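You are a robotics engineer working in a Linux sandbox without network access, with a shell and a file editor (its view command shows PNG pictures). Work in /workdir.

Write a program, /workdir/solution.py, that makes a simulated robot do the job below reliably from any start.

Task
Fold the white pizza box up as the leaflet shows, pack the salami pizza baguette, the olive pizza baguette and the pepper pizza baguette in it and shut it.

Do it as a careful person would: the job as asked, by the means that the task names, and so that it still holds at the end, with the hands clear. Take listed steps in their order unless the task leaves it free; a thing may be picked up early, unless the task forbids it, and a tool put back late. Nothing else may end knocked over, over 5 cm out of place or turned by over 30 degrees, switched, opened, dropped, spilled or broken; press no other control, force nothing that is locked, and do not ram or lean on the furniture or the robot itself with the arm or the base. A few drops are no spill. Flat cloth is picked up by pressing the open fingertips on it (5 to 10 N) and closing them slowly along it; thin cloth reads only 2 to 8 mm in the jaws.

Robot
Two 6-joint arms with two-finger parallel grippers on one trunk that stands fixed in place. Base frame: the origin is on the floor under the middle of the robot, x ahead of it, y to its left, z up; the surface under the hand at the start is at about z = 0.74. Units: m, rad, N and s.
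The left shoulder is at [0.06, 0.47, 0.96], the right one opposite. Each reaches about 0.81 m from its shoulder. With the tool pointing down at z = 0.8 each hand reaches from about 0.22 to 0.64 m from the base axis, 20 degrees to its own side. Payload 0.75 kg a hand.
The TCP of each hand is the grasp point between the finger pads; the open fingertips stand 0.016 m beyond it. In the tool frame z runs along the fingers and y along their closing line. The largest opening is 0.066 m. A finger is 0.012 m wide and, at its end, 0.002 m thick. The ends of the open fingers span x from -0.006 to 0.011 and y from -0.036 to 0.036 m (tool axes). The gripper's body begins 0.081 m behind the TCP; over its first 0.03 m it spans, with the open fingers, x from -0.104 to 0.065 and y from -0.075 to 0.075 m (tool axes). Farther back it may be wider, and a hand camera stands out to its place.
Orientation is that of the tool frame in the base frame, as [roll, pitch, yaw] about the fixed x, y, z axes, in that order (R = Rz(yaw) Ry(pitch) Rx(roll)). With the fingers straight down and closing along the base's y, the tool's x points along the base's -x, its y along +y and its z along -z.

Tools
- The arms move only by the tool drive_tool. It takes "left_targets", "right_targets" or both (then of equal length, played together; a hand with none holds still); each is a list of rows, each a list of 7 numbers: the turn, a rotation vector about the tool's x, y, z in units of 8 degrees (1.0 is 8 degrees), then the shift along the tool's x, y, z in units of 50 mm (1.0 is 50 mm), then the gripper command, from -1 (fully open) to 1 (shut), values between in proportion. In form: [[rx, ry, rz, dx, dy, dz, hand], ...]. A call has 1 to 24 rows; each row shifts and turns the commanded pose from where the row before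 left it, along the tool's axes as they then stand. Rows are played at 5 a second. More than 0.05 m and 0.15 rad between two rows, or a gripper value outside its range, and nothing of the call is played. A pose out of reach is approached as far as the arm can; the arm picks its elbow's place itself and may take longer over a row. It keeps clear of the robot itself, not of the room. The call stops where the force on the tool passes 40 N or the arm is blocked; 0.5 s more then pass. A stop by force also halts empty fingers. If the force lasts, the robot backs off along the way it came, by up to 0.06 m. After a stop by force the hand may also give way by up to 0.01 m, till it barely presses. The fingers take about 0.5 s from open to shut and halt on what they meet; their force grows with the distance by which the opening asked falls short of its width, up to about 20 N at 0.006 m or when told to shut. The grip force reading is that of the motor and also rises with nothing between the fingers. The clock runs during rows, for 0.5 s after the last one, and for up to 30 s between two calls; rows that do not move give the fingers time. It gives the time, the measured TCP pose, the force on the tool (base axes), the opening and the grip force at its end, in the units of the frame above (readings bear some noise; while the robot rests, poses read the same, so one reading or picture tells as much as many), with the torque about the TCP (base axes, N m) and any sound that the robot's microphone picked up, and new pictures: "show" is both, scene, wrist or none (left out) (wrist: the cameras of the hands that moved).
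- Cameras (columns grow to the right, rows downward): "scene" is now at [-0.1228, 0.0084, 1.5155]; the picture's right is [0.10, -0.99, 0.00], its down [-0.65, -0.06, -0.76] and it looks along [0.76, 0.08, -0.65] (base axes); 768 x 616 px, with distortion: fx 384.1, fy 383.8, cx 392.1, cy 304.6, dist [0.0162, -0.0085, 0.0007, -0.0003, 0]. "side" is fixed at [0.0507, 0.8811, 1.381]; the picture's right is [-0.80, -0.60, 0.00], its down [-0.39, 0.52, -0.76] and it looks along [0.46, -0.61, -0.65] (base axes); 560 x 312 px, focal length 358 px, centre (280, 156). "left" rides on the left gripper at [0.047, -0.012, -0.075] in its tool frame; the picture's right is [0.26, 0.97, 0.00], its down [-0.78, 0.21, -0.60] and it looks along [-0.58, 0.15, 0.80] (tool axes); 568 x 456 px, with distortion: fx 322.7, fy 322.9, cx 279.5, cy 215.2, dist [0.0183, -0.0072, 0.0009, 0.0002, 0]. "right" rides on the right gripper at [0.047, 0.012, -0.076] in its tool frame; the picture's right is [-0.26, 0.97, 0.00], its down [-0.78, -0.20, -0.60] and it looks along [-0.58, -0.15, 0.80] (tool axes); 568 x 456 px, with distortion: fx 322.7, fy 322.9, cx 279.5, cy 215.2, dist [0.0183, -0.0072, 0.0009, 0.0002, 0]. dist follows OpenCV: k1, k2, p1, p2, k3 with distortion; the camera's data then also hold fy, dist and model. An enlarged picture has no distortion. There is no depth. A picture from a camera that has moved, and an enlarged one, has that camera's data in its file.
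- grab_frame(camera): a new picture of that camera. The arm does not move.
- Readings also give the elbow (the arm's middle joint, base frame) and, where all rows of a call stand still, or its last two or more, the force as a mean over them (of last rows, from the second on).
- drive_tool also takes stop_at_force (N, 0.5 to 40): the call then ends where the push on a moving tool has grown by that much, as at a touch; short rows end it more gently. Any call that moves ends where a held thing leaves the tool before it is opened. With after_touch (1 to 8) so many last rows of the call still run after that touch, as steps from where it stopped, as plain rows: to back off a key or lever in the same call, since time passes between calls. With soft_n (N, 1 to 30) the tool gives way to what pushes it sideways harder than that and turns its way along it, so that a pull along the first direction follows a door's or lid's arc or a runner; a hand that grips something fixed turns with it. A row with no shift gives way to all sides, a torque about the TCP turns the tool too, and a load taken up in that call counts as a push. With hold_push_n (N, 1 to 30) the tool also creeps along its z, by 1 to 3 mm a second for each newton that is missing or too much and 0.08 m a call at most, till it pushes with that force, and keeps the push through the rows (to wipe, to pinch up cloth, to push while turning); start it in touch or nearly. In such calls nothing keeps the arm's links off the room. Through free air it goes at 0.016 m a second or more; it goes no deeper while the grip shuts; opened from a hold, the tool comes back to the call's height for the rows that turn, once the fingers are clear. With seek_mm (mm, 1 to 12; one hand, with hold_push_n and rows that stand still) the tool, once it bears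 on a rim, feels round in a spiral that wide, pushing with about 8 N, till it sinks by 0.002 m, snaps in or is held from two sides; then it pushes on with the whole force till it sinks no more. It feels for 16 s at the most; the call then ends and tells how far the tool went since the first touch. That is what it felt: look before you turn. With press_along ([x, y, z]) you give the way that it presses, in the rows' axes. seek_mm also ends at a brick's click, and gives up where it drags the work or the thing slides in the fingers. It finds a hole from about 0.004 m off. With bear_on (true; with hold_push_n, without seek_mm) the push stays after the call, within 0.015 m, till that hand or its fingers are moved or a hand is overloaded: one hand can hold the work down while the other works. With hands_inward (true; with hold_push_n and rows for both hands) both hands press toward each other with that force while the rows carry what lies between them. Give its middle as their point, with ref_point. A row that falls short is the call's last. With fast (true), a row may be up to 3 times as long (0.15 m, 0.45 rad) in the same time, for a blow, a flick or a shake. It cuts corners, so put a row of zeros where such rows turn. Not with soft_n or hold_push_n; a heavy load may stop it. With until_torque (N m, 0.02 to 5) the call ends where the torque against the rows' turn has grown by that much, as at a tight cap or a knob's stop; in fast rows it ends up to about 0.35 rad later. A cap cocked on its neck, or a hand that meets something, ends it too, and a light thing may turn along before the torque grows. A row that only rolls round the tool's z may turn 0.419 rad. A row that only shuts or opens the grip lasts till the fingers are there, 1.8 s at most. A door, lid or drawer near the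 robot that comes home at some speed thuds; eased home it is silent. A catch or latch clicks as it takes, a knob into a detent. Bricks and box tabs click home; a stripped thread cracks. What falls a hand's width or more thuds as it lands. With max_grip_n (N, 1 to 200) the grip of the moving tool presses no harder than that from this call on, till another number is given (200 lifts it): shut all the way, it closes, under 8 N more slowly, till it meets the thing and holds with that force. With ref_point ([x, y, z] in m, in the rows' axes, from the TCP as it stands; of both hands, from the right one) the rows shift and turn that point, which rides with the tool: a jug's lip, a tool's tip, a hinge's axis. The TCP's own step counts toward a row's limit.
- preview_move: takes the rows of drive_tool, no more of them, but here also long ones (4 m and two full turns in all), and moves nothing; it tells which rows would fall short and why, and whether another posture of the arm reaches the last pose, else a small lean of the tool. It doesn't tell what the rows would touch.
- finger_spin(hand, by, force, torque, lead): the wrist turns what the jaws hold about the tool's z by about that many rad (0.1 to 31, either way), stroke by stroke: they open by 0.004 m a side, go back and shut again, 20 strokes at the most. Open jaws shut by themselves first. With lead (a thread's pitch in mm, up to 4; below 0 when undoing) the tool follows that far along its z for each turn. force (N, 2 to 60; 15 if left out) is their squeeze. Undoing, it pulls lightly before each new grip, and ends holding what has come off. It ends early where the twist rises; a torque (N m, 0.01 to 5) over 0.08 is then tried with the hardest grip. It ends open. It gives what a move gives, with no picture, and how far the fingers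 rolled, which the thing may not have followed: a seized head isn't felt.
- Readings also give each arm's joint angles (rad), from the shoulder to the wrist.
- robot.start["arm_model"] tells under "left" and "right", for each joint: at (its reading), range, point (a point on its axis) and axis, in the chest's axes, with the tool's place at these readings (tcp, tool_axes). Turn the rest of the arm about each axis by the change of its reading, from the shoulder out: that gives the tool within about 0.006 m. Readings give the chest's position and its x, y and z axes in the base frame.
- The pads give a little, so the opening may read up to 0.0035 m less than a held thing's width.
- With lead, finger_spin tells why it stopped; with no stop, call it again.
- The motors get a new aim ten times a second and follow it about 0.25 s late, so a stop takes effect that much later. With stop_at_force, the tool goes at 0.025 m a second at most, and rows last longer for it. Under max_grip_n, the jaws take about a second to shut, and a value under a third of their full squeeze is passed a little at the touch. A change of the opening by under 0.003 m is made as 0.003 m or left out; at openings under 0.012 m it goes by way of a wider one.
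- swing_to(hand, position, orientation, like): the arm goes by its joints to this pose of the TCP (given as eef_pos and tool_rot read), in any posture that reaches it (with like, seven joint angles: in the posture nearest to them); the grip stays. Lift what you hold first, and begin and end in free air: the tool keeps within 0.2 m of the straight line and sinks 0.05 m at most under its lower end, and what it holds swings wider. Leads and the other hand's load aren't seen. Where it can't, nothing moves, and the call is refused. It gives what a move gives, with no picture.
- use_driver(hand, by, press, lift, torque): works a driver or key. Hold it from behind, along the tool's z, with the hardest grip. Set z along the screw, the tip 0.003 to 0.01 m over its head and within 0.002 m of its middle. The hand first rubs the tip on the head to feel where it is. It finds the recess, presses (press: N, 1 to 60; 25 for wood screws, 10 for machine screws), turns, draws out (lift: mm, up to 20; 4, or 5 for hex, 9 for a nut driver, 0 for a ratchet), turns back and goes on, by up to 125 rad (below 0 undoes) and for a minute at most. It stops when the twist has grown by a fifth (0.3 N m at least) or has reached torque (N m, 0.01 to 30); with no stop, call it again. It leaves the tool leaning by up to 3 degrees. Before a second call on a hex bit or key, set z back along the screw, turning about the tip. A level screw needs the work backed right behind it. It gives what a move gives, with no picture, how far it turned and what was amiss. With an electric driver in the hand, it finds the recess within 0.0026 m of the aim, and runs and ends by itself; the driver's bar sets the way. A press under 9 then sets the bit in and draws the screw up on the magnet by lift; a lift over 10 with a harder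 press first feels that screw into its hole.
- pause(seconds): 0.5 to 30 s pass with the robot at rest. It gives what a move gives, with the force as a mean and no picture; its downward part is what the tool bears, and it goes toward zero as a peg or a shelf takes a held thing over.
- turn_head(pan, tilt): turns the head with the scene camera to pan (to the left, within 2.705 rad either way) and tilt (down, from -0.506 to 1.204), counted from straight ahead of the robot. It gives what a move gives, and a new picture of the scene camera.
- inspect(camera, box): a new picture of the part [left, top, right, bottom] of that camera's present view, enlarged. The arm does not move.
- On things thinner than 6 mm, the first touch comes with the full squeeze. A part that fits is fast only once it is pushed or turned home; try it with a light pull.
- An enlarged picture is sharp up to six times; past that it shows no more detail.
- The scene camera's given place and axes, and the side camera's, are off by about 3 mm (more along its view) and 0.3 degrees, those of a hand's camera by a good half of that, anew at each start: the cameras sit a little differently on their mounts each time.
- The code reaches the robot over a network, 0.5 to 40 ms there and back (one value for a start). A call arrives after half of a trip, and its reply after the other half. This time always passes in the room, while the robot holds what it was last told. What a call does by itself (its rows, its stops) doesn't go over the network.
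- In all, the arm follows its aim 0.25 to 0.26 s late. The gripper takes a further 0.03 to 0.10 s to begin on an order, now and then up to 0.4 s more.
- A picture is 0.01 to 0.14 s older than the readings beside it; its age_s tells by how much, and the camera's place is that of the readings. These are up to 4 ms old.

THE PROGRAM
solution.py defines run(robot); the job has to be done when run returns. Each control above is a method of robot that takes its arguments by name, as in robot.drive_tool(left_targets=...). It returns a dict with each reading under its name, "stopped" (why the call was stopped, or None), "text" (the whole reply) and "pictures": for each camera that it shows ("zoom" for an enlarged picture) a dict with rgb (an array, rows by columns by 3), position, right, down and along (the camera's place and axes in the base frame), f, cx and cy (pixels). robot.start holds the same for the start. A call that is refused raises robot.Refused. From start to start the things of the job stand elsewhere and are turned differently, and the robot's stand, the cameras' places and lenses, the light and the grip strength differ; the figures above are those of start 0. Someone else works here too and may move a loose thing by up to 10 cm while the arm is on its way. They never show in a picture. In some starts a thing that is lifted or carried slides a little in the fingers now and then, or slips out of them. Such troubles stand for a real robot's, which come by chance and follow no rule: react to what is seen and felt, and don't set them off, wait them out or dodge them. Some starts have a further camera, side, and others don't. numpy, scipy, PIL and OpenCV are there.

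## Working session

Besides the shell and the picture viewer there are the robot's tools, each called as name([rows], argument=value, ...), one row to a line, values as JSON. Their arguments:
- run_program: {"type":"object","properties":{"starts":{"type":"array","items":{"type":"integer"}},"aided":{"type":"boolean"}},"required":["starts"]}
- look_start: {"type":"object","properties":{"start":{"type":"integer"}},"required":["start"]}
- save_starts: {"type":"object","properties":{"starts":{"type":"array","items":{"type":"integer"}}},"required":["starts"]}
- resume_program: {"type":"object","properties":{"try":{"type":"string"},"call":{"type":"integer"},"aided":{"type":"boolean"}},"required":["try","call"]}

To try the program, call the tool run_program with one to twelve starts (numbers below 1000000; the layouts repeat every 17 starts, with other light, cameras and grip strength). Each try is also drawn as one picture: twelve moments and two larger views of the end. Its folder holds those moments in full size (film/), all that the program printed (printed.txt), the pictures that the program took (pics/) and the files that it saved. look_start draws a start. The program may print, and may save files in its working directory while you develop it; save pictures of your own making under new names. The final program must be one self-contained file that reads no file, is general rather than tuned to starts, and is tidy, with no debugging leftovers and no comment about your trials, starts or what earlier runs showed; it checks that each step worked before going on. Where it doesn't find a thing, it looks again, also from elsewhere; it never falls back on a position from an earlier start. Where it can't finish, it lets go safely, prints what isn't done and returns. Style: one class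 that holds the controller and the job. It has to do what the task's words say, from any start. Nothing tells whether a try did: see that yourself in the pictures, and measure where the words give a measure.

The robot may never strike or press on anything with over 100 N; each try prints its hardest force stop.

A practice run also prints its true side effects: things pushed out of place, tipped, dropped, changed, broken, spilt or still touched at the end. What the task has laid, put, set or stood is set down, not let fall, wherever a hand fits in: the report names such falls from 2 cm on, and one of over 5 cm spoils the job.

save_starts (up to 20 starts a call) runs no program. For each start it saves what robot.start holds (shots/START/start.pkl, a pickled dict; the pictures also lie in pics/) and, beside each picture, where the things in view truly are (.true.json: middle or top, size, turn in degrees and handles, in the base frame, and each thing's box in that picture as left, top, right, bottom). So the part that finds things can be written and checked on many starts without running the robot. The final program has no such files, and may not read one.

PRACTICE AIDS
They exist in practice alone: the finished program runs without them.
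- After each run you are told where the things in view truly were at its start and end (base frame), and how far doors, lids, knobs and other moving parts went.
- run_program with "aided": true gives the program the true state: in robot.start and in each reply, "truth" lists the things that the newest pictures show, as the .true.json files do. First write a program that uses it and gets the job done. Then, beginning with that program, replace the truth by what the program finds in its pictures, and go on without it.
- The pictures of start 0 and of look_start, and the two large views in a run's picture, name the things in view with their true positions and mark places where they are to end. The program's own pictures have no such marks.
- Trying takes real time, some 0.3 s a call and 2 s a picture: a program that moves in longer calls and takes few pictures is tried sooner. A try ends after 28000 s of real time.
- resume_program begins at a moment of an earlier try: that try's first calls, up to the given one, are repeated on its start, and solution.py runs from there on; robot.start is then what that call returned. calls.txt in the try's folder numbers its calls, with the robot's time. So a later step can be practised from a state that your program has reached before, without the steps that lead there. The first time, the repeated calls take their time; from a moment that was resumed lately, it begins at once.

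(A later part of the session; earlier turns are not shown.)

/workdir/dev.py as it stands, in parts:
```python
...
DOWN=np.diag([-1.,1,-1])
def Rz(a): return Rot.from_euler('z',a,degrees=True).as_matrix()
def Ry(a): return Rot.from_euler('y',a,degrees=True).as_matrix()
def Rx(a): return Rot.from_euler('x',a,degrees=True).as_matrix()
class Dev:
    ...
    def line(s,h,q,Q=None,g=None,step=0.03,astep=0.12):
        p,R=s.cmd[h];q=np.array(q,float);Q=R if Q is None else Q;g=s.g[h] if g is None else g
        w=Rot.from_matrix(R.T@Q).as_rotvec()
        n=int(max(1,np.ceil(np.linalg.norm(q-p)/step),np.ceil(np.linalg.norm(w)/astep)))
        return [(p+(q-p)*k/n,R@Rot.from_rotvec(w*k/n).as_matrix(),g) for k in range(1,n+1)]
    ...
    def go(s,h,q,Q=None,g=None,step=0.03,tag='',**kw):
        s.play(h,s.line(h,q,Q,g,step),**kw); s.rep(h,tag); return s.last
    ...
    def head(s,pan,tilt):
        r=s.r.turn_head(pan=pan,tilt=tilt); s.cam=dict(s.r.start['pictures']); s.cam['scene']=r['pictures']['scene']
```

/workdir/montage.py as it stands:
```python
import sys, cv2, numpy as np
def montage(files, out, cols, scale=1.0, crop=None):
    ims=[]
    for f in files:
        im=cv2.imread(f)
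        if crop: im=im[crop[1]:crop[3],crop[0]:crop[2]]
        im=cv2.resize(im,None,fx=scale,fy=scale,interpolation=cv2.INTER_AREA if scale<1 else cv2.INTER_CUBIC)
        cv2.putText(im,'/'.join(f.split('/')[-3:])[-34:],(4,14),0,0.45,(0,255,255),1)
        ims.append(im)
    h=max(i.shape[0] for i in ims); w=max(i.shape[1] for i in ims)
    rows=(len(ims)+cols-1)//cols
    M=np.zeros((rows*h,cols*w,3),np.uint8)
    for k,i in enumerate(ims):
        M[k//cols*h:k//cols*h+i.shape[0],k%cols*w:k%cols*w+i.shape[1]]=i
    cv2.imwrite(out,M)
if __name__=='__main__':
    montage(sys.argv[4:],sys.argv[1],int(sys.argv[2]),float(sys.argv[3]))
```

```bash
cd /workdir; head -20 runs/003_start2/printed.txt; ls runs/003_start2/pics/*.png; python3 montage.py m1.png 3 0.8 $(ls runs/003_start2/pics/*zoom.png | head -6)
```

```text
hold right t 1.9 cmd [ 0.2849 -0.0541  1.046 ] err mm [-0.2 -0.4  0.2] deg [-0.1 -0.   0. ] F [-3.3, -5.3, -4.2] w 0.0659 
hold right t 2.7 cmd [ 0.2849 -0.0541  1.046 ] err mm [-0.1 -0.3  0.3] deg [-0.1 -0.   0. ] F [-2.4, -4.0, -3.9] w 0.0659 
hold right t 3.4 cmd [ 0.2849 -0.0541  1.046 ] err mm [-0.1 -0.3  0.4] deg [0. 0. 0.] F [-2.7, -4.9, -2.6] w 0.0659 
 left t 6.5 cmd [0.35 0.62 1.05] err mm [-2.  -1.2 -2.7] deg [-0.7  0.1  0. ] F [-6.9, -3.6, -5.4] w 0.0659 
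 right t 8.2 cmd [0.4  0.   0.92] err mm [-0.5  1.2  4.4] deg [ 0.3 -0.1 -0.3] F [-9.3, -12.7, -1.5] w 0.0659 
hold right t 9.0 cmd [0.4  0.   0.92] err mm [-0.1  2.1  4.5] deg [ 0.3 -0.2 -0.3] F [-9.4, -13.4, -2.3] w 0.0659 
hold right t 9.7 cmd [0.4  0.   0.92] err mm [0.  2.1 4.5] deg [ 0.4 -0.2 -0.3] F [-10.0, -12.7, -2.5] w 0.0659 
 right t 13.0 cmd [0.4  0.   0.92] err mm [0.  1.6 0.9] deg [ 0.1  0.2 -0.1] F [-7.0, -9.7, -2.8] w 0.0 
 right t 15.4 cmd [0.4  0.1  0.92] err mm [-1.4  2.1  1.6] deg [-0.  -0.   0.3] F [2.7, 4.8, 2.0] w 0.0659 
 right t 17.4 cmd [0.4  0.   0.92] err mm [-1.2 39.9  4.9] deg [ 22.9 -10.6  -5.8] F [-7.5, -6.6, 0.6] w 0.0 
 right t 20.7 cmd [0.4  0.   0.92] err mm [-1.5 37.8 -8.5] deg [21.9 -9.8 -5.8] F [-3.7, -4.1, -2.4] w 0.0 
 right t 21.9 cmd [0.4  0.   0.92] err mm [-1.4 37.7 -8.2] deg [21.9 -9.8 -5.9] F [4.4, 5.1, 0.4] w 0.0658 
 right t 22.6 cmd [0.46 0.25 0.85] err mm [ -60.6 -211.6   59.4] deg [22.8 19.6 -0.4] F [7.6, 7.4, 0.2] w 0.0 
 right t 23.6 cmd [0.46 0.25 0.8 ] err mm [ -74.3 -190.7   82.2] deg [23.8 18.7 -0.3] F [3.0, 3.1, 2.4] w 0.0 
 right t 24.3 cmd [0.46  0.25  0.785] err mm [ -78.7 -184.2   87.6] deg [24.  18.5 -0.3] F [1.6, 1.2, 3.3] w 0.0 
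 right t 25.0 cmd [0.46 0.25 0.78] err mm [ -80.3 -182.8   88.4] deg [24.  18.5 -0.3] F [2.4, 1.5, 3.5] w 0.0 
 right t 25.8 cmd [0.46  0.25  0.775] err mm [ -82.9 -181.2   86.8] deg [23.7 18.7 -0.2] F [-7.1, -10.0, 1.3] w 0.0 
 right t 26.5 cmd [0.46 0.25 0.77] err mm [ -84.7 -178.9   88. ] deg [23.7 18.8 -0.1] F [-5.9, -8.3, 1.8] w 0.0 
 right t 27.2 cmd [0.46  0.25  0.765] err mm [ -85.5 -176.7   91.2] deg [23.9 18.5 -0.2] F [2.3, 2.4, 3.8] w 0.0 
 right t 28.0 cmd [0.46 0.25 0.76] err mm [ -87.3 -175.3   89.9] deg [23.7 18.6 -0.1] F [-4.8, -7.4, 1.7] w 0.0 
runs/003_start2/pics/000_left.png
runs/003_start2/pics/000_right.png
runs/003_start2/pics/000_scene.png
runs/003_start2/pics/000_side.png
runs/003_start2/pics/001_scene.png
runs/003_start2/pics/008_zoom.png
runs/003_start2/pics/013_zoom.png
runs/003_start2/pics/015_zoom.png
runs/003_start2/pics/017_zoom.png
runs/003_start2/pics/020_zoom.png
runs/003_start2/pics/022_zoom.png
runs/003_start2/pics/023_right.png
runs/003_start2/pics/034_zoom.png
runs/003_start2/pics/035_right.png
runs/003_start2/pics/042_zoom.png
runs/003_start2/pics/043_right.png
```

View /workdir/m1.png

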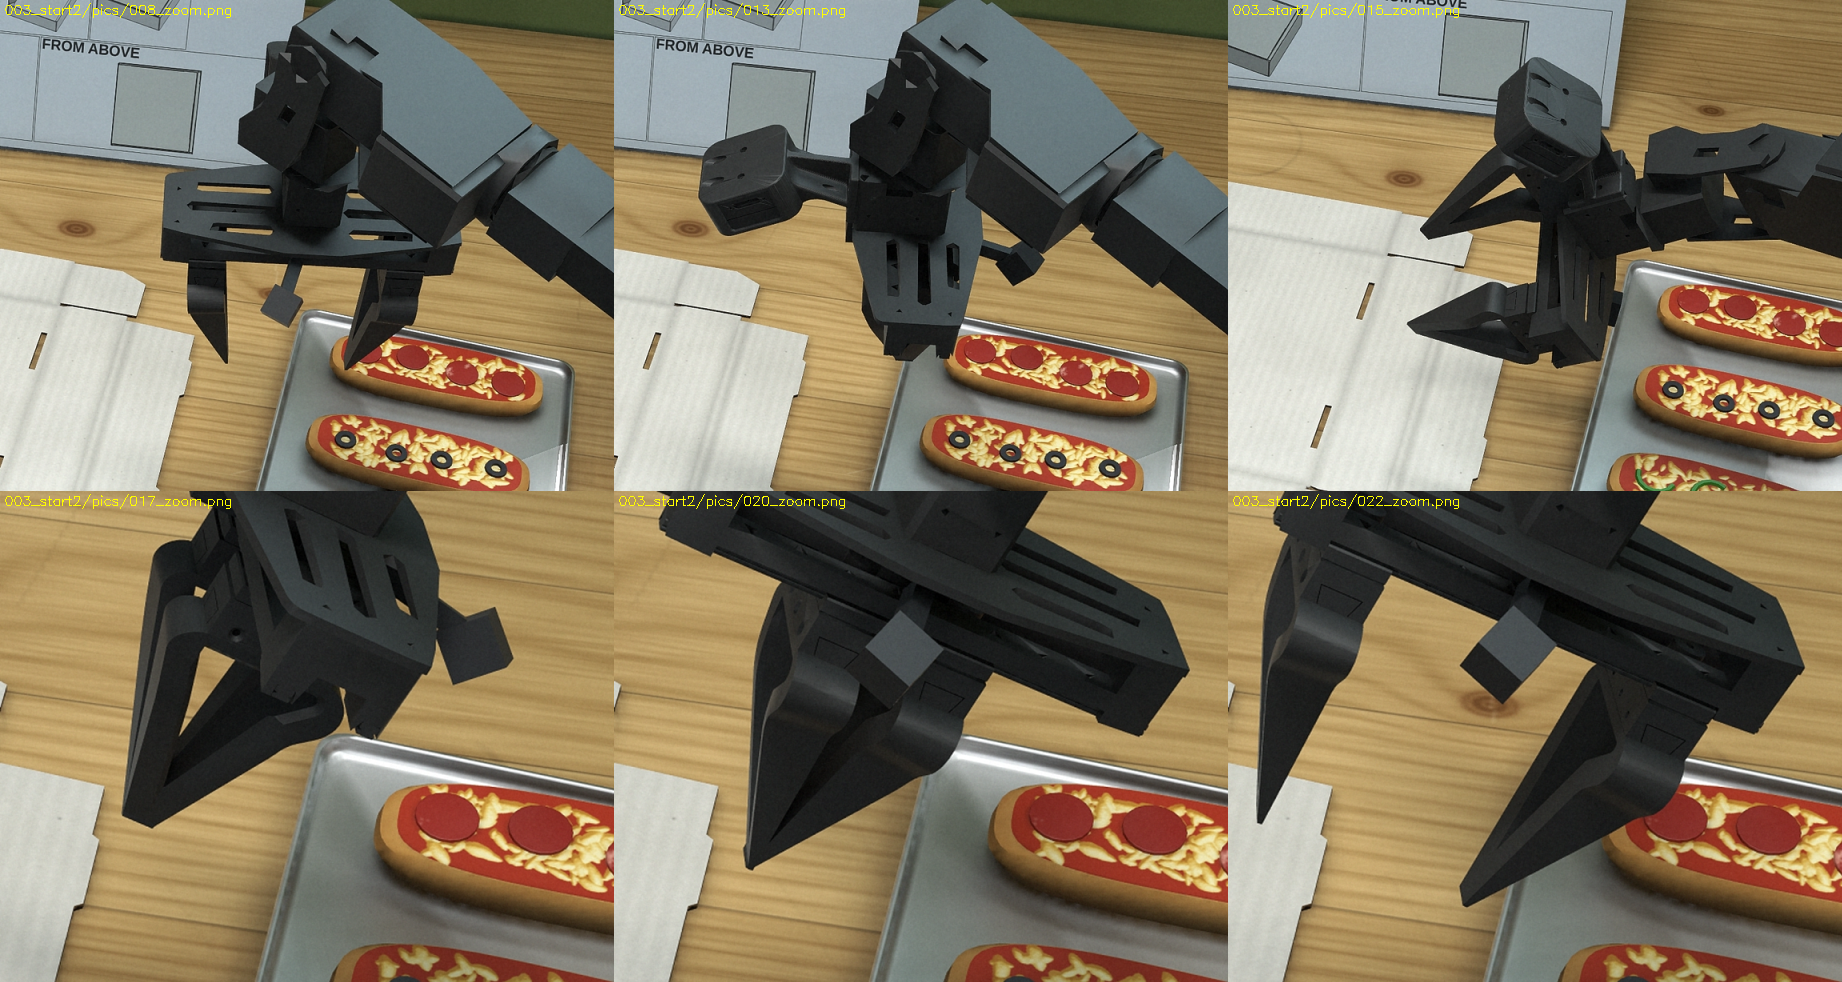

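```bash
cd /workdir; cat > kin.py <<'E'
import numpy as np
from scipy.spatial.transform import Rotation as Rot
def rot(axis,a):
    c,s=np.cos(a),np.sin(a)
    return {0:np.array([[1,0,0],[0,c,-s],[0,s,c]]),1:np.array([[c,0,s],[0,1,0],[-s,0,c]]),2:np.array([[c,-s,0],[s,c,0],[0,0,1]])}[axis]
L1,A1,L2,L3=0.30585,0.1958,0.300,0.1997
SH={'left':np.array([0.06,0.47,0.96]),'right':np.array([0.06,-0.47,0.96])}
SG={'left':-1,'right':1}
T0=np.array([[0,0,1],[0,1,0],[-1,0,0.]])  # tool axes in the hand link: z forward, x down
def frames(h,q):
    s=SG[h]; q=[q[0],q[1],q[3],q[4],q[5],q[6]] if len(q)==7 else q
    R0=rot(2,s*q[0]);R1=R0@rot(1,q[1]+A1-np.pi/2);e=SH[h]+R1[:,0]*L1
    R2=R0@rot(1,q[1]+q[2]-np.pi/2);w=e+R2[:,0]*L2
    R3=R2@rot(0,s*q[3]);R4=R3@rot(1,q[4]);R5=R4@rot(0,s*q[5])
    p=w+R5[:,0]*L3
    axes=[np.array([0,0,s*1.]),R0[:,1],R0[:,1],s*R2[:,0],R3[:,1],s*R4[:,0]]
    pts=[SH[h],SH[h],e,w,w,w]
    return p,R5@T0,np.array(axes),np.array(pts)
def fk(h,q): return frames(h,q)[:2]
def jac(h,q):
    p,R,a,o=frames(h,q); return np.vstack([np.cross(a,p-o).T,a.T])
def ik(h,p,R,flip=False):
    s=SG[h];w=np.array(p)-L3*R[:,2]-SH[h];r=np.hypot(w[0],w[1]);d=np.linalg.norm(w)
    if d>L1+L2: return None
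    hd=np.arctan2(w[1],w[0]);el=np.arctan2(w[2],r)
    up=el+np.arccos((L1*L1+d*d-L2*L2)/(2*L1*d));fo=el-np.arccos((L2*L2+d*d-L1*L1)/(2*L2*d))
    q1=np.pi/2-up-A1;q2=-fo+np.pi/2-q1
    M=(rot(2,hd)@rot(1,-fo)).T@R@T0.T
    b=np.arccos(np.clip(M[0,0],-1,1));a=np.arctan2(M[1,0],-M[2,0]);c=np.arctan2(M[0,1],M[0,2])
    if flip: b=-b;a=(a+2*np.pi)%(2*np.pi)-np.pi;c=(c+2*np.pi)%(2*np.pi)-np.pi
    return np.array([s*hd,q1,q2,s*a,b,s*c])
if __name__=='__main__':
    for h,q,p,r in [('left',[0.478, 0.215, 0.0, 1.522, 0.0, 1.417, 0.476],[0.429, 0.2788, 0.9911],[3.135, -0.01, 3.141]),('right',[0.874, 1.148, 0.0, 0.461, 0.517, 1.475, 0.852],[0.3761, 0.0612, 0.8438],[2.751, -0.348, -3.086]),('left',[-0.49, -0.108, 0.0, 1.735, 0.014, 1.518, -0.49],[0.3488, 0.6209, 1.048],[-3.126, 0.004, -3.139])]:
        P,R=fk(h,q);Q=Rot.from_euler('xyz',r).as_matrix();print(P-p,Rot.from_matrix(R@Q.T).as_rotvec(),ik(h,p,Q))
E
python3 kin.py
cat > solution.py <<'E'
import sys; sys.path.insert(0,'/workdir')
from dev import *
import kin,pickle
def run(robot):
    d=Dev(robot)
    d.head(0.35,0.85)
    T={t['name']:t for t in d.r.grab_frame(camera='scene')['truth']}
    c=np.array(T['white pizza box']['centre']);c[2]=0.74
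    h='left';log=[];rng=np.random.default_rng(1)
    d.go('right',[0.3,-0.35,1.05],DOWN)
    for k in range(16):
        while True:
            tgt=c+[rng.uniform(-.1,.1),rng.uniform(-.17,.2),0]
            R=Rz(rng.uniform(-130,60))@Ry(rng.uniform(-35,15))@Rx(rng.uniform(-25,25))@DOWN
            al=R@np.array([-0.58,0.15,0.8]);hh=rng.uniform(0.16,0.25)
            if al[2]>-0.65: continue
            p=tgt+al*hh/al[2]-R@np.array([0.047,-0.012,-0.075])
            if p[2]<0.8: continue
            path=d.line(h,p,R);qs=[kin.ik(h,a,b) for a,b,_ in path]
            if all(q is not None and q[4]>0.35 and q[2]>0.5 and abs(q[5])<2.9 for q in qs): break
        r=d.go(h,p,R,show='wrist')
        log.append(r)
    for z in [0.80,0.785,0.78,0.775,0.77,0.765,0.76,0.755,0.75,0.745,0.74,0.73,0.74,0.75,0.76,0.77,0.78,0.79]:
        d.go(h,[c[0],c[1],z],DOWN,g=1)
    print(d.last['text'])
    pickle.dump((T,log),open('cal.pkl','wb'))
E
```

```text
[-4.63488229e-05  5.56603768e-05 -1.27080041e-05] [-0.00090567  0.00102918 -0.00136646] [ 4.78669657e-01  2.14885107e-01  1.52211583e+00 -1.26796477e-03
  1.41650368e+00  4.78246365e-01]
[ 0.00019957 -0.00012501  0.00016591] [0.00142832 0.00117095 0.00047722] [0.87492691 1.14775432 0.46143521 0.51510976 1.47440836 0.85336369]
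[-1.40207968e-04 -9.64154100e-05  1.40327765e-04] [ 0.0016526   0.00043561 -0.0017989 ] [-0.49107924 -0.10718112  1.73459333  0.01566786  1.51797283 -0.4893747 ]
```

run_program(starts=[2], aided=true)

```text
start 2: the program ran to its end; ended at 62 s after 37 calls; force stops 1, the hardest at 40 N; side effects: none; picture: runs/004_start2/film.png
truly, at the start (base frame, m): white pizza box middle [0.461, 0.281, 0.741], turned -3.0 degrees; salami pizza baguette middle [0.536, -0.107, 0.754], turned 87.0 degrees; white pizza box inside top [0.461, 0.283, 0.743], turned -3.0 degrees; olive pizza baguette middle [0.456, -0.097, 0.754], turned 85.0 degrees; pepper pizza baguette middle [0.377, -0.086, 0.754], turned 83.0 degrees; white pizza box left side middle [0.33, 0.287, 0.741], turned to 0.0 degrees (shut 90.0, open 0.0); white pizza box front wall middle [0.455, 0.15, 0.741], turned to -0.0 degrees (shut 90.0, open 0.0); white pizza box left front ear middle [0.324, 0.155, 0.741], turned to -0.0 degrees (shut 90.0, open 0.0); white pizza box wall top middle [0.454, 0.122, 0.741], turned to -0.0 degrees (shut 90.0, open 0.0); white pizza box left back ear middle [0.336, 0.418, 0.741], turned to 0.0 degrees (shut 90.0, open 0.0); white pizza box back wall middle [0.467, 0.412, 0.741], turned to 0.0 degrees (shut 90.0, open 0.0); baking tray middle [0.456, -0.097, 0.746], turned 85.0 degrees; white pizza box inner wall middle [0.453, 0.095, 0.741], turned to 0.0 degrees (shut 90.0, open 0.0); white pizza box right side middle [0.592, 0.275, 0.741], turned to 0.0 degrees (shut 90.0, open 0.0); white pizza box right front ear middle [0.586, 0.143, 0.741], turned to -0.0 degrees (shut 90.0, open 0.0); white pizza box right back ear middle [0.598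, 0.406, 0.741], turned to 0.0 degrees (shut 90.0, open 0.0)
truly, at the end (base frame, m): white pizza box middle [0.463, 0.28, 0.741], turned -2.0 degrees; salami pizza baguette middle [0.536, -0.107, 0.754], turned 87.0 degrees; white pizza box inside top [0.463, 0.282, 0.743], turned -2.0 degrees; olive pizza baguette middle [0.456, -0.097, 0.754], turned 85.0 degrees; pepper pizza baguette middle [0.377, -0.086, 0.754], turned 83.0 degrees; white pizza box left side middle [0.332, 0.286, 0.742], turned to 0.0 degrees (shut 90.0, open 0.0); white pizza box back wall middle [0.469, 0.411, 0.741], turned to 0.0 degrees (shut 90.0, open 0.0); white pizza box front wall middle [0.458, 0.149, 0.742], turned to 0.0 degrees (shut 90.0, open 0.0); white pizza box right side middle [0.594, 0.274, 0.742], turned to 0.0 degrees (shut 90.0, open 0.0); white pizza box wall top middle [0.456, 0.121, 0.742], turned to -0.0 degrees (shut 90.0, open 0.0); white pizza box left back ear middle [0.338, 0.416, 0.742], turned to 0.0 degrees (shut 90.0, open 0.0); white pizza box left front ear middle [0.327, 0.153, 0.742], turned to 0.0 degrees (shut 90.0, open 0.0); white pizza box inner wall middle [0.455, 0.094, 0.742], turned to -0.0 degrees (shut 90.0, open 0.0); white pizza box right back ear middle [0.6, 0.405, 0.742], turned to 0.0 degrees (shut 90.0, open 0.0); white pizza box right front ear middle [0.589, 0.142, 0.742], turned to 0.0 degrees (shut 90.0, open 0.0); white pizza box lid middle [0.474, 0.537, 0.741], turned to -0.0 degrees (shut 90.0, open 0.0)
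truly, parts that move: white pizza box left side turns from 90 (shut) to 0 (open) degrees: 0 at the start, 0 to 0 on the way, 0 at the end; white pizza box front wall turns from 90 (shut) to 0 (open) degrees: -0 at the start, -0 to -0 on the way, 0 at the end; white pizza box left front ear turns from 90 (shut) to 0 (open) degrees: -0 at the start, -0 to -0 on the way, 0 at the end; white pizza box wall top turns from 90 (shut) to 0 (open) degrees: -0 at the start, -0 to -0 on the way, -0 at the end; white pizza box left back ear turns from 90 (shut) to 0 (open) degrees: 0 at the start, 0 to 0 on the way, 0 at the end; white pizza box back wall turns from 90 (shut) to 0 (open) degrees: 0 at the start, 0 to 0 on the way, 0 at the end; white pizza box inner wall turns from 90 (shut) to 0 (open) degrees: 0 at the start, 0 to 0 on the way, -0 at the end; white pizza box right side turns from 90 (shut) to 0 (open) degrees: 0 at the start, 0 to 0 on the way, 0 at the end
.77 ] err mm [ 1.7 -0.8  6. ] deg [-0.2 -0.1 -0.3] F [-2.2, 1.3, 3.4] w 0.0 
 left t 52.8 cmd [0.461 0.281 0.765] err mm [ 2.2 -1.   6.9] deg [-0.3 -0.1 -0.3] F [-0.8, 0.6, 3.9] w 0.0 
 left t 53.5 cmd [0.461 0.281 0.76 ] err mm [ 2.5 -1.   7.2] deg [-0.3 -0.2 -0.3] F [-0.2, 0.4, 3.0] w 0.0 
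 left t 54.2 cmd [0.461 0.281 0.755] err mm [ 1.4 -0.8  5.5] deg [-0.2  0.  -0.3] F [-1.2, 1.9, 3.4] w 0.0 
 left t 54.9 cmd [0.461 0.281 0.75 ] err mm [ 2.2 -1.1  9.4] deg [-0.3 -0.2 -0.3] F [-4.7, 2.6, 9.7] w 0.0 
 left t 55.6 cmd [0.461 0.281 0.745] err mm [ 2.7 -1.3 14.1] deg [-0.4 -0.3 -0.3] F [-8.5, 4.1, 18.6] w 0.0 
 left t 56.6 cmd [0.461 0.281 0.74 ] err mm [ 3.8 -3.  19.3] deg [-0.6 -0.7 -0.3] F [1.4, -2.8, 0.8] w 0.0 stopped in row 1 (left hand): the force on the tool passed its limit at 40 N (the readings are from after the stop); the commanded pose is now the measured one
 left t 57.3 cmd [0.461 0.281 0.73 ] err mm [ 5.6 -3.6 29.1] deg [-0.8 -1.2 -0.3] F [-3.4, 2.2, 14.0] w 0.0001 
 left t 58.0 cmd [0.461 0.281 0.74 ] err mm [ 5.5 -3.6 19.2] deg [-0.8 -1.2 -0.3] F [5.7, -2.3, 2.8] w 0.0 
 left t 58.7 cmd [0.461 0.281 0.75 ] err mm [ 0.9 -1.4  9.5] deg [-0.1  0.1 -0.3] F [6.0, -2.0, -4.8] w 0.0 
 left t 59.4 cmd [0.461 0.281 0.76 ] err mm [ 0.6 -1.3  8.9] deg [-0.1  0.2 -0.3] F [5.8, -1.9, -5.1] w 0.0 
 left t 60.1 cmd [0.461 0.281 0.77 ] err mm [-0.3 -0.3  8.2] deg [-0.1  0.4 -0.3] F [2.7, -1.4, -5.5] w 0.0 
 left t 60.9 cmd [0.461 0.281 0.78 ] err mm [-1.4 -0.1  6.8] deg [ 0.   0.6 -0.3] F [1.1, -1.1, -5.0] w 0.0 
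 left t 61.6 cmd [0.461 0.281 0.79 ] err mm [-2.5  0.5  6.1] deg [ 0.1  0.8 -0.3] F [-1.0, 0.7, -5.3] w 0.0 
time_s: 61.6
left_eef_pos: [0.4585, 0.2815, 0.7961]
left_tool_rot: [3.14, -0.014, 3.136]
left_contact_force: [-1.0, 0.7, -5.3]
left_torque: [-0.13, -0.24, 0.02]
left_grip_width: 0.0
left_gripper_force: 0.0
left_joint angles: [0.44, 0.557, 0.0, 1.688, 0.005, 0.911, 0.429]
left_elbow: [0.2488, 0.3809, 1.1831]
right_eef_pos: [0.2992, -0.3506, 1.0491]
right_tool_rot: [3.132, -0.002, 3.136]
right_contact_force: [1.3, 1.4, 1.3]
right_torque: [-0.11, 0.18, -0.02]
right_grip_width: 0.0659
right_gripper_force: 0.1
right_joint angles: [0.456, -0.304, 0.0, 1.925, 0.01, 1.518, 0.459]
right_elbow: [0.0311, -0.484, 1.2643]
left joints allow a turn about the tool's z of: [3.491, -2.618]
chest position: [0.0, 0.0001, 0.9602]
chest axes: [[1.0, 0.0, 0.0], [0.0, 1.0, 0.0], [0.0, 0.0, 1.0]]
head pan, tilt: [0.349, 0.85]
stops so far: 1, the hardest at 40 N
```

```bash
cd /workdir; ls runs/004_start2/ ; ls *.pkl; head -19 runs/004_start2/printed.txt | cut -c1-150; python3 montage.py m1.png 4 0.8 $(ls runs/004_start2/pics/*left.png | tail -n +2 | head -12)
```

```text
cal.pkl
calls.txt
film
film.png
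pics
printed.txt
solution.py
 right t 3.9 cmd [ 0.3  -0.35  1.05] err mm [ 1.1  1.9 -2.3] deg [ 0.3  0.4 -0.1] F [7.0, 4.6, 1.8] w 0.0659 
 left t 7.4 cmd [0.4713 0.517  0.8538] err mm [ 0.4 -4.1  3.5] deg [-0.8 -0.2  0.5] F [-2.2, 0.0, 3.1] w 0.0659 
 left t 9.1 cmd [0.3987 0.5578 0.8731] err mm [ 0.9 -1.9 -8.3] deg [-0.6  0.5 -0.4] F [9.2, 2.4, -3.8] w 0.0659 
 left t 12.6 cmd [0.3428 0.1294 0.9061] err mm [1.7 2.5 1.7] deg [-0.4 -0.2 -0. ] F [-6.7, 8.0, -1.0] w 0.0659 
 left t 14.6 cmd [0.3483 0.0877 0.9017] err mm [0.2 3.6 1. ] deg [0.5 0.2 0.1] F [-5.2, 9.0, -0.1] w 0.0659 
 left t 17.7 cmd [0.291  0.4247 0.8934] err mm [ 1.4 -1.3 -1. ] deg [-0.4  0.1 -0.1] F [7.1, -0.2, -2.6] w 0.0659 
 left t 20.8 cmd [0.311  0.0649 0.8562] err mm [1.9 1.1 0.5] deg [ 0.  -0.1  0.1] F [-4.5, 10.9, 0.1] w 0.0659 
 left t 23.3 cmd [0.3488 0.3355 0.8595] err mm [ 2.  -2.  -4.9] deg [ 0.1  0.4 -0.1] F [8.2, -2.1, -3.8] w 0.0659 
 left t 26.5 cmd [0.2941 0.4045 0.8651] err mm [ 0.7 -1.4 -0.3] deg [-0.3  0.7  0.6] F [8.1, -3.3, 0.1] w 0.0659 
 left t 29.4 cmd [0.4612 0.3133 0.9065] err mm [-2.1  0.1  1.9] deg [-0.2 -0.  -0.5] F [-9.5, 3.8, -1.1] w 0.0659 
 left t 34.1 cmd [0.5553 0.4007 0.8462] err mm [-1.4 -3.1  0.5] deg [-0.5  0.   0.2] F [-16.3, 1.8, -1.1] w 0.0659 
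 left t 36.0 cmd [0.4227 0.4615 0.836 ] err mm [-0.6 -4.  -7.2] deg [-0.9  1.3 -0.3] F [9.3, -1.5, -2.2] w 0.0659 
 left t 37.8 cmd [0.5468 0.3462 0.8858] err mm [-1.9  2.2 -0.4] deg [-0.3 -0.2  0. ] F [-16.2, 3.9, -1.3] w 0.0659 
 left t 39.5 cmd [0.3759 0.3521 0.9067] err mm [ 1.9 -0.  -3.9] deg [-0.   1.3  0.2] F [8.8, -3.4, -0.1] w 0.0659 
 left t 41.2 cmd [0.5316 0.3329 0.8468] err mm [ 0.9 -1.7  1.7] deg [-0.2 -0.1  0.3] F [-15.6, 4.8, -0.1] w 0.0659 
 left t 43.1 cmd [0.5158 0.5357 0.8792] err mm [ -2.7  -3.4 -11.7] deg [-0.7  1.7  0.3] F [13.9, 2.6, -0.8] w 0.0659 
 left t 46.7 cmd [0.2784 0.4839 0.8775] err mm [ 1.8 -1.6 -0.1] deg [-1.   0.3  0.2] F [6.7, 1.6, 0.1] w 0.0659 
 left t 49.2 cmd [0.461 0.281 0.8  ] err mm [-0.4  2.1  3.2] deg [-0.2 -0.1 -0.3] F [-9.1, 4.5, 0.7] w 0.0 
 left t 49.9 cmd [0.461 0.281 0.785] err mm [0.3 0.2 6. ] deg [-0.1  0.1 -0.3] F [-3.7, 2.5, 2.9] w 0.0 
ls: cannot access '*.pkl': No such file or directory
```

View /workdir/m1.png

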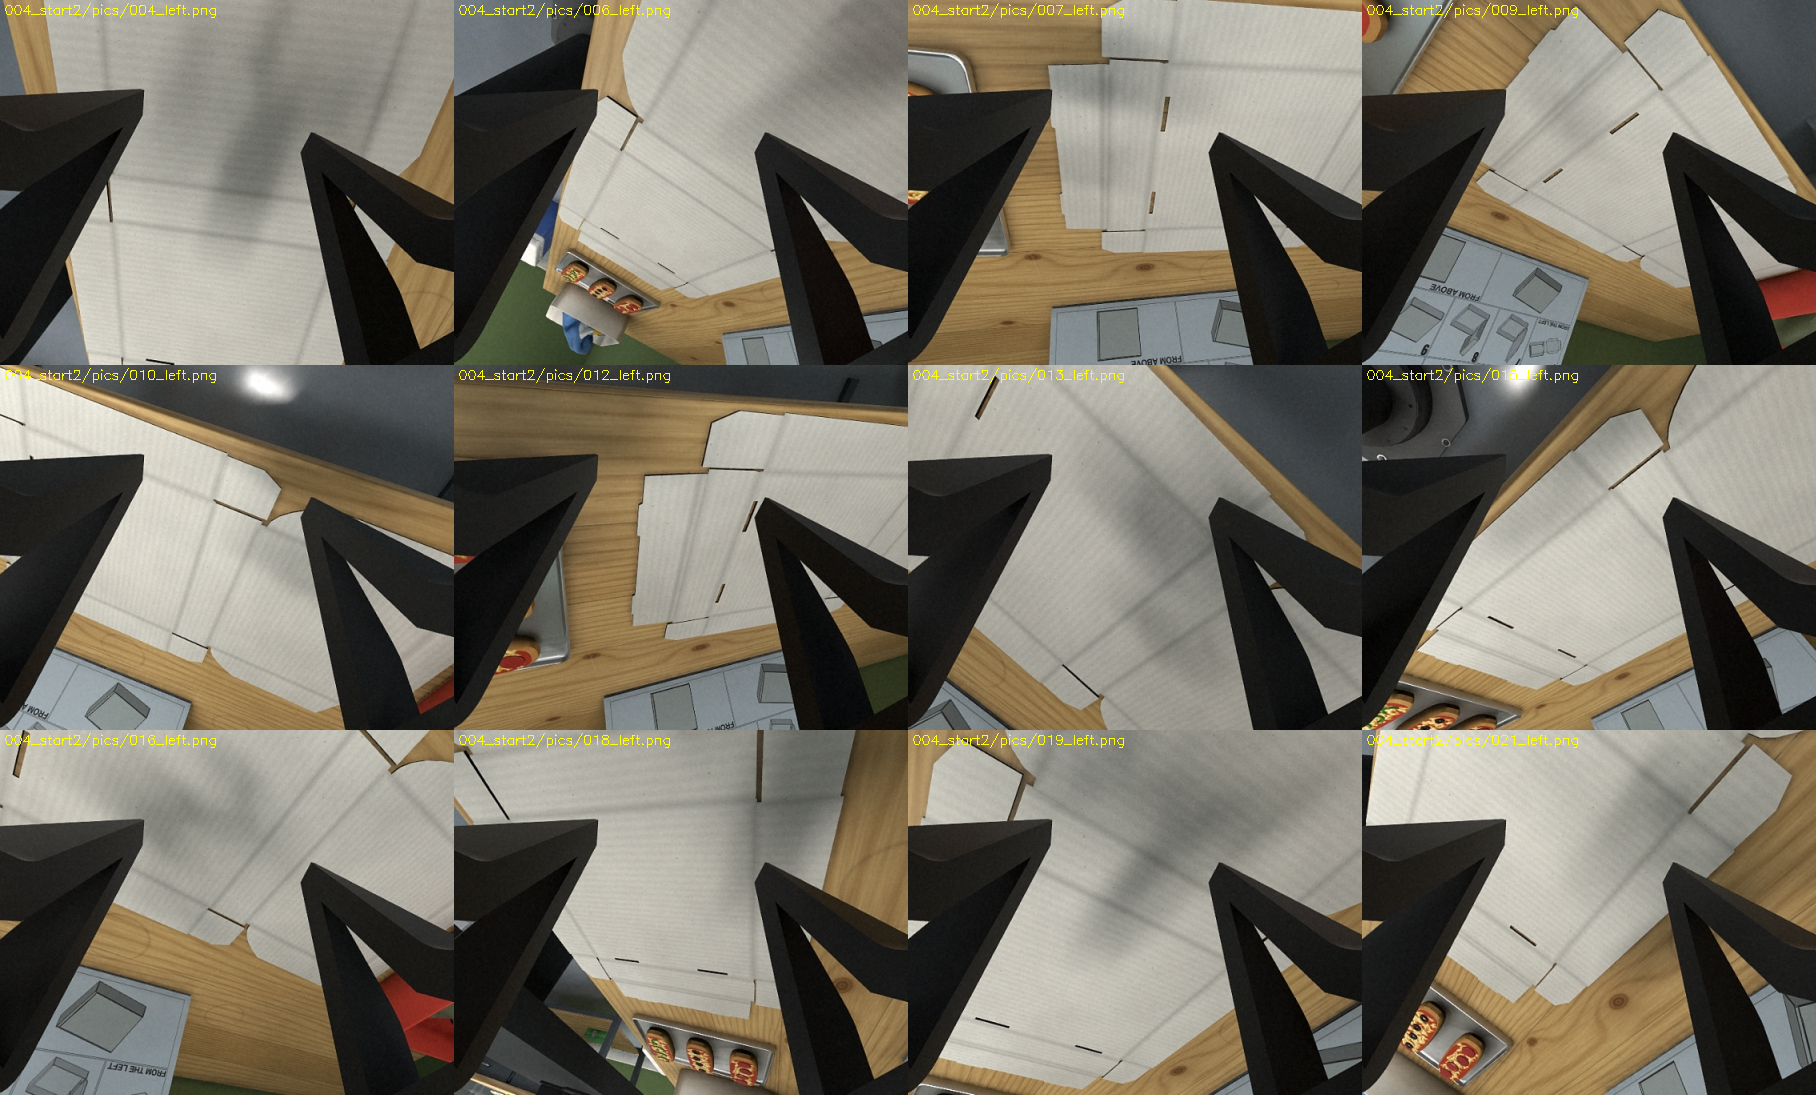

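```bash
cd /workdir; cat > boxm.py <<'E'
import numpy as np, cv2
from scipy.spatial.transform import Rotation as Rot
T=0.003
def mirror(half): return half+[(-x,y) for x,y in half[::-1]]
def flipx(p): return [(-x,y) for x,y in p[::-1]]
SIDE=[(.1065,-.1045),(.156,-.1045),(.156,.1045),(.1065,.1045)]
FEAR=[(.110,-.164),(.1445,-.164),(.1545,-.1445),(.1545,-.1033),(.110,-.1033)]
BEAR=[(.110,.1033),(.1545,.1033),(.1545,.140),(.1445,.1595),(.110,.1595)]
WING=[(.1015,.1625),(.110,.164),(.121,.172),(.131,.184),(.1433,.206),(.1433,.3365),(.1015,.352)]
# name: parent, pivot, axis, outline (counter-clockwise seen from the inside face)
PANELS={
 'bottom':(None,None,None,mirror([(.1065,-.1065),(.1065,.1065)])),
 'right side':('bottom',(.1065,0),(0,-1),SIDE),
 'left side':('bottom',(-.1065,0),(0,1),flipx(SIDE)),
 'right front ear':('right side',(0,-.1033),(-1,0),FEAR),
 'left front ear':('left side',(0,-.1033),(-1,0),flipx(FEAR)),
 'right back ear':('right side',(0,.1033),(1,0),BEAR),
 'left back ear':('left side',(0,.1033),(1,0),flipx(BEAR)),
 'front wall':('bottom',(0,-.1065),(-1,0),mirror([(.108,-.1567),(.108,-.1065)])),
 'wall top':('front wall',(0,-.1557),(-1,0),mirror([(.1035,-.1626),(.1035,-.1557)])),
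 'inner wall':('wall top',(0,-.1626),(-1,0),mirror([(.043,-.2105),(.045,-.2135),(.077,-.2135),(.079,-.2105),(.101,-.2105),(.1035,-.1626)])),
 'back wall':('bottom',(0,.1065),(1,0),mirror([(.107,.1065),(.107,.1559)])),
 'lid':('back wall',(0,.1559),(1,0),mirror([(.103,.1559),(.103,.359)])),
 'right lid wing':('lid',(.1015,0),(0,-1),WING),
 'left lid wing':('lid',(-.1015,0),(0,1),flipx(WING)),
 'lid flap':('lid',(0,.3575),(1,0),mirror([(.0965,.3575),(.086,.3995)])),
}
SLOTS=[[(.0415,-.1025),(.078,-.1025),(.078,-.0985),(.0415,-.0985)]];SLOTS.append(flipx(SLOTS[0]))
def panel_frames(ang):
    F={}
    for n,(par,piv,ax,_) in PANELS.items():
        if par is None: F[n]=(np.eye(3),np.array([0,0,T/2]));continue
        R0,t0=F[par];R=Rot.from_rotvec(np.r_[ax,0]*np.radians(ang.get(n,0))).as_matrix();p=np.r_[piv,0]
        F[n]=(R0@R,t0+R0@(p-R@p))
    return F
def flat_outline(step=0.004):
    pts=[];nrm=[]
    polys=[np.array(v[3]) for v in PANELS.values()]
    def inside(p): return any(cv2.pointPolygonTest((q*1e4).astype('f4'),tuple((p*1e4).astype(float)),False)>=0 for q in polys)
    for poly,hole in [(q,0) for q in polys]+[(np.array(s)[::-1],1) for s in SLOTS]:
        for a,b in zip(poly,np.roll(poly,-1,0)):
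            L=np.linalg.norm(b-a);t=(b-a)/L;n=np.array([t[1],-t[0]]);k=max(1,int(L/step))
            if L<0.005: continue
            for s in (np.arange(k)+.5)/k:
                p=a+(b-a)*s
                if hole or not inside(p+n*0.001): pts.append(np.r_[p,T]);nrm.append(np.r_[n,0])
    return np.array(pts),np.array(nrm)
def cam_pose(pic): return np.array(pic['position'],float),np.array([pic['right'],pic['down'],pic['along']],float).T
def project(pic,P,pose=None):
    c,R=pose if pose is not None else cam_pose(pic)
    d=(np.asarray(P)-c)@R;z=np.maximum(d[...,2],1e-3);x,y=d[...,0]/z,d[...,1]/z
    if pic.get('dist') is not None:
        k1,k2,p1,p2,k3=pic['dist'];r=np.minimum(x*x+y*y,2.0);g=1+k1*r+k2*r*r+k3*r**3
        x,y=x*g+2*p1*x*y+p2*(r+2*x*x),y*g+p1*(r+2*y*y)+2*p2*x*y
    return np.stack([pic['cx']+pic['f']*x,pic['cy']+pic.get('fy',pic['f'])*y],-1)
def true_box(T_):
    c=np.array(T_['white pizza box']['centre']);A=[];B=[]
    P={'left side':(-.1065,0),'right side':(.1065,0),'front wall':(0,-.1065),'back wall':(0,.1065)}
    A=[(0,0)];B=[c[:2]]
    for n,p in P.items():
        if 'white pizza box '+n in T_: A.append(p);B.append(T_['white pizza box '+n]['pivot'][:2])
    A=np.array(A);B=np.array(B);a=A-A.mean(0);b=B-B.mean(0)
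    yaw=np.arctan2((a[:,0]*b[:,1]-a[:,1]*b[:,0]).sum(),(a*b).sum()) if len(A)>2 else np.radians(T_['white pizza box']['yaw'])
    R=Rot.from_euler('z',yaw).as_matrix()
    return np.r_[B.mean(0)-R[:2,:2]@A.mean(0),0.74],R
E
cat > cal1.py <<'E'
import pickle,sys,kin
from boxm import *
from scipy.ndimage import map_coordinates
np.set_printoptions(precision=1,suppress=True,linewidth=170)
PTS,NRM=flat_outline()
def fit(pic,P,N,dbg=None):
    rgb=pic['rgb'].astype('f4');b=cv2.GaussianBlur(rgb[...,2],(0,0),0.7);r=cv2.GaussianBlur(rgb[...,0],(0,0),0.7)
    dark=cv2.morphologyEx((rgb.max(2)<60).astype('u1'),cv2.MORPH_OPEN,np.ones((7,7)));dark=cv2.dilate(dark,np.ones((5,5)))
    c0,R0=cam_pose(pic);H,W=b.shape
    card=(b>0.75*r)&(b>90)
    wood=(b<0.68*r)&(r>70)
    def pose(x): return c0+x[:3],Rot.from_rotvec(x[3:]).as_matrix()@R0
    best=None
    # coarse rotation search
    sc=cv2.GaussianBlur(card.astype('f4'),(0,0),2);sw=cv2.GaussianBlur(wood.astype('f4'),(0,0),2)
    rng=np.random.default_rng(0)
    def score(x):
        a=project(pic,P-N*0.004,pose(x));o=project(pic,P+N*0.004,pose(x))
        return (map_coordinates(sc,a.T[::-1],order=1)*map_coordinates(sw,o.T[::-1],order=1)).sum()
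    cand=[np.r_[0,0,0,rng.normal(0,0.04,3)] for _ in range(400)];cand.sort(key=score,reverse=True)
    res=[]
    for x in cand[:4]:
      for rad in [20,14,10,7,5,4,3,3,3]:
        u=project(pic,P,pose(x));n=project(pic,P+N*1e-4,pose(x))-u;t=project(pic,P+np.cross(N,[0,0,1])*1e-4,pose(x))-u
        t/=np.linalg.norm(t,axis=1)[:,None]+1e-12;m=np.c_[t[:,1],-t[:,0]];m*=np.sign((m*n).sum(1))[:,None]
        s=np.arange(-rad-1,rad+1.01,0.5);S=u[:,None]+m[:,None]*s[None,:,None]
        v=map_coordinates(b,S.transpose(2,0,1)[::-1],order=1);ok=(map_coordinates(dark,S.transpose(2,0,1)[::-1],order=0,cval=1)==0)
        g=(v[:,:-2]-v[:,2:])*ok[:,1:-1]*ok[:,:-2]*ok[:,2:];g=g/(v[:,:-2]+20)
        k=np.clip(g.argmax(1),1,g.shape[1]-2);i=np.arange(len(k));den=g[i,k-1]-2*g[i,k]+g[i,k+1]
        off=s[k+1]+0.25*np.clip((g[i,k-1]-g[i,k+1])/np.minimum(den,-1e-9),-1,1)
        good=(g[i,k]>0.1)&ok[:,len(s)//2]&((P-c0)@R0[:,2]>0.03)
        tg=u+m*off[:,None]
        for it in range(3):
            f=lambda y:((project(pic,P[good],pose(y))-tg[good])*m[good]).sum(1)
            e=f(x);J=np.array([(f(x+d*1e-5)-e)/1e-5 for d in np.eye(6)]).T
            w=1/(1+(e/max(0.5,rad/5))**2);Pr=np.diag([1/0.01**2]*3+[1/0.06**2]*3)*4
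            A=J.T@(J*w[:,None])+Pr;x=x-np.linalg.solve(A,J.T@(w*e)+Pr@x)
      res.append(((np.abs(e)<1).sum(),x,e,A,good,tg))
    nin,x,e,A,good,tg=max(res,key=lambda r:r[0])
    if dbg is not None:
        im=pic['rgb'][...,::-1].copy()
        for p in project(pic,P,pose(x)):
            if np.abs(p).max()<2000: cv2.circle(im,tuple(np.round(p).astype(int)),1,(255,0,0),-1)
        dbg.append(im)
    return pose(x),nin,len(e),np.median(np.abs(e)),np.sqrt(np.diag(np.linalg.inv(A)))
if __name__=='__main__':
    T_,log=pickle.load(open(sys.argv[1],'rb'));c,Rb=true_box(T_);dbg=[];out=[]
    for r in log:
        h='left' if 'left' in r['pictures'] else 'right'
        pic=r['pictures'][h];(c1,R1),nin,n,e,sd=fit(pic,PTS@Rb.T+c,NRM@Rb.T,dbg)
        c0,R0=cam_pose(pic);D=R1@R0.T;p=np.array(r[h+'_eef_pos']);pt=c1+D@(p-c0);Rt=Rot.from_euler('xyz',r[h+'_tool_rot']).as_matrix()
        q=np.delete(r[h+'_joint angles'],2);w=Rot.from_matrix(D).as_rotvec()
        dq=np.linalg.solve(kin.jac(h,q),np.r_[pt-p,w])
        print(nin,n,'%.2f'%e,'sd',sd[:3]*1000,'dp',(pt-p)*1000,'w',np.degrees(w),'tool dp',Rt.T@(pt-p)*1000,'w',np.degrees(Rt.T@w),'dq',np.degrees(dq))
        out.append((h,q,p,Rt,pt-p,w,sd,r[h+'_contact_force']))
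    pickle.dump(out,open(sys.argv[1].replace('.pkl','_fit.pkl'),'wb'))
    cv2.imwrite('m1.png',cv2.resize(np.vstack([np.hstack(dbg[i:i+4]) for i in range(0,16,4)]),None,fx=.7,fy=.7,interpolation=cv2.INTER_AREA))
E
python3 cal1.py runs/004_start2/cal.pkl
```

```text
128 132 0.13 sd [1.1 0.8 0.2] dp [-2.  -1.5  2.9] w [-0.4 -0.7 -1.1] tool dp [-1.3 -2.1 -2.9] w [-0.9 -0.1  0.9] dq [ 0.1 -1.2  1.2  0.2 -0.9 -0.9]
337 354 0.19 sd [0.5 0.4 0.6] dp [ 1.  -0.5  0.5] w [ 0.5 -1.2 -1.8] tool dp [-0.9  0.7 -0.5] w [-0.8  0.8  1.9] dq [ 0.4 -0.5  0.4 -0.5 -0.9 -1.4]
261 266 0.18 sd [0.5 0.6 0.7] dp [-0.9  1.3  1.7] w [-0.6 -0.3 -2. ] tool dp [ 1.2  1.2 -1.5] w [ 0.4 -0.6  1.9] dq [-0.  -0.9  1.  -0.  -0.9 -1.9]
388 414 0.21 sd [0.4 0.2 0.5] dp [-2.  -2.   2.3] w [-0.2  0.  -2.2] tool dp [ 2.3 -0.7 -2.8] w [0.5 0.1 2.1] dq [ 0.3 -0.4  0.2  0.1 -0.2 -1.9]
311 317 0.16 sd [0.2 0.4 0.5] dp [0.1 0.4 1.4] w [ 0.2 -1.  -1.2] tool dp [-0.   0.  -1.5] w [-0.3 -0.7  1.5] dq [ 0.1 -0.7  0.2 -0.3 -0.3 -1.1]
283 297 0.27 sd [0.3 0.4 0.5] dp [-1.7 -0.6  1.6] w [-0.6  0.2 -1.5] tool dp [ 1.7 -0.3 -1.8] w [ 0.6 -0.4  1.5] dq [ 0.2 -0.7  0.9  0.1 -0.9 -1.3]
149 150 0.18 sd [0.5 0.8 0.5] dp [-0.4 -3.8  2. ] w [ 0.6 -1.1 -1.9] tool dp [ 2.3 -3.6 -0.5] w [-0.6 -0.7  2.1] dq [ 1.2 -0.5 -0.1 -1.  -0.4 -0.2]
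318 328 0.21 sd [0.2 0.4 0.5] dp [-1.  -1.9  1.7] w [-0.4 -0.3 -0.7] tool dp [-1.  -1.7 -1.9] w [-0.1 -0.6  0.7] dq [ 0.3 -0.7  0.3  0.4 -0.2 -0.7]
192 193 0.19 sd [1.  0.6 0.3] dp [-1.6 -0.6  1.1] w [-0.2 -0.8 -2.3] tool dp [ 1.8  0.1 -1. ] w [ 0.4 -0.9  2.3] dq [ 0.3 -0.9  1.1 -0.3 -1.1 -1.9]
271 279 0.21 sd [0.3 0.4 0.3] dp [-1.  -1.2  2.3] w [-0.3 -0.7 -0.7] tool dp [-1.9 -0.8 -1.8] w [-0.6  0.2  0.8] dq [ 0.1 -1.   1.4  0.  -1.  -0.7]
231 239 0.21 sd [0.3 0.2 0.3] dp [ 1.  -1.4  2.6] w [-0.2 -0.3 -2. ] tool dp [-1.5  0.5 -2.7] w [-0.4 -0.3  2. ] dq [ 0.1 -0.4 -0.   0.2 -0.  -2. ]
201 217 0.14 sd [0.5 0.7 0.5] dp [-2.9  1.7  1.4] w [-0.5 -1.2 -1.4] tool dp [ 2.6 -2.6 -0.3] w [-1.2 -0.4  1.5] dq [-0.  -2.4  4.1 -0.3 -2.8 -1.6]
261 261 0.15 sd [0.6 0.5 0.5] dp [ 3.7 -1.4  0.6] w [-0.6 -0.2 -1.3] tool dp [-1.6  3.4 -1.2] w [-0.3 -0.5  1.3] dq [-0.2  0.3 -0.6  0.2 -0.2 -1.5]
196 203 0.20 sd [0.3 0.5 0.3] dp [-3.8 -0.5  3.2] w [-0.9 -0.9 -1.5] tool dp [ 0.1 -4.8 -1.4] w [-1.2 -0.3  1.5] dq [ 0.2 -2.9  4.7 -0.  -3.  -1.3]
310 321 0.25 sd [0.4 0.3 0.3] dp [ 0.4 -2.9  0.3] w [ 0.  -0.4 -1.2] tool dp [-2.1  2.  -0. ] w [-0.   0.4  1.2] dq [ 0.4 -0.3  0.4 -0.2 -0.5 -0.8]
315 330 0.24 sd [0.2 0.4 0.4] dp [1.8 0.2 0.5] w [-0.2 -0.6 -2. ] tool dp [-1.5  1.  -0.6] w [-0.2 -0.7  2. ] dq [-0.2 -0.2  0.1  0.2 -0.5 -2.3]
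```

```bash
cd /workdir; cat > solution.py <<'E'
import sys; sys.path.insert(0,'/workdir')
from dev import *
import kin,pickle,time
def run(robot):
    d=Dev(robot);t0=time.time()
    d.rep=lambda *a:None
    T={t['name']:t for t in robot.start['truth']}
    c=np.array(T['white pizza box']['centre']);c[2]=0.74
    h='left';log=[];rng=np.random.default_rng(1)
    def rec(tag):
        r={k:v for k,v in d.last.items() if k!='pictures'};log.append((tag,d.cmd[h],r))
    d.go('right',[0.3,-0.35,1.05],DOWN)
    for k in range(40):
        while True:
            R=Rz(rng.uniform(-100,60))@Ry(rng.uniform(-45,35))@Rx(rng.uniform(-35,35))@DOWN
            p=c+[rng.uniform(-.15,.15),rng.uniform(-.2,.2),rng.uniform(0.08,0.2)]
            if k%2: p=d.cmd[h][0]+rng.normal(0,0.004,3);R=d.cmd[h][1]
            path=d.line(h,p,R);qs=[kin.ik(h,a,b) for a,b,_ in path]
            if all(q is not None and q[4]>0.35 and q[4]<2 and q[2]>0.4 and abs(q[5])<2.9 for q in qs): break
        d.go(h,p,R,g=1);rec('free')
    P=np.array([0.55,0.03,0.80])+[0,0.22,0];P=c+[0.19,0.15,0.06];P[0]=0.55;P[1]=c[1]
    d.go(h,P,DOWN);rec('free')
    for z in [0.77,0.76,0.755,0.75,0.745]:
        P[2]=z;d.go(h,P);rec('press')
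    for o in [(0,.01),(0,.02),(0,0),(0,-.01),(0,-.02),(0,0),(.004,0),(.008,0),(0,0),(-.004,0),(-.008,0)]:
        d.go(h,P+[*o,0]);rec('press')
    pickle.dump(log,open('id.pkl','wb'))
    print('real',time.time()-t0)
E
```

```text
(no output)
```

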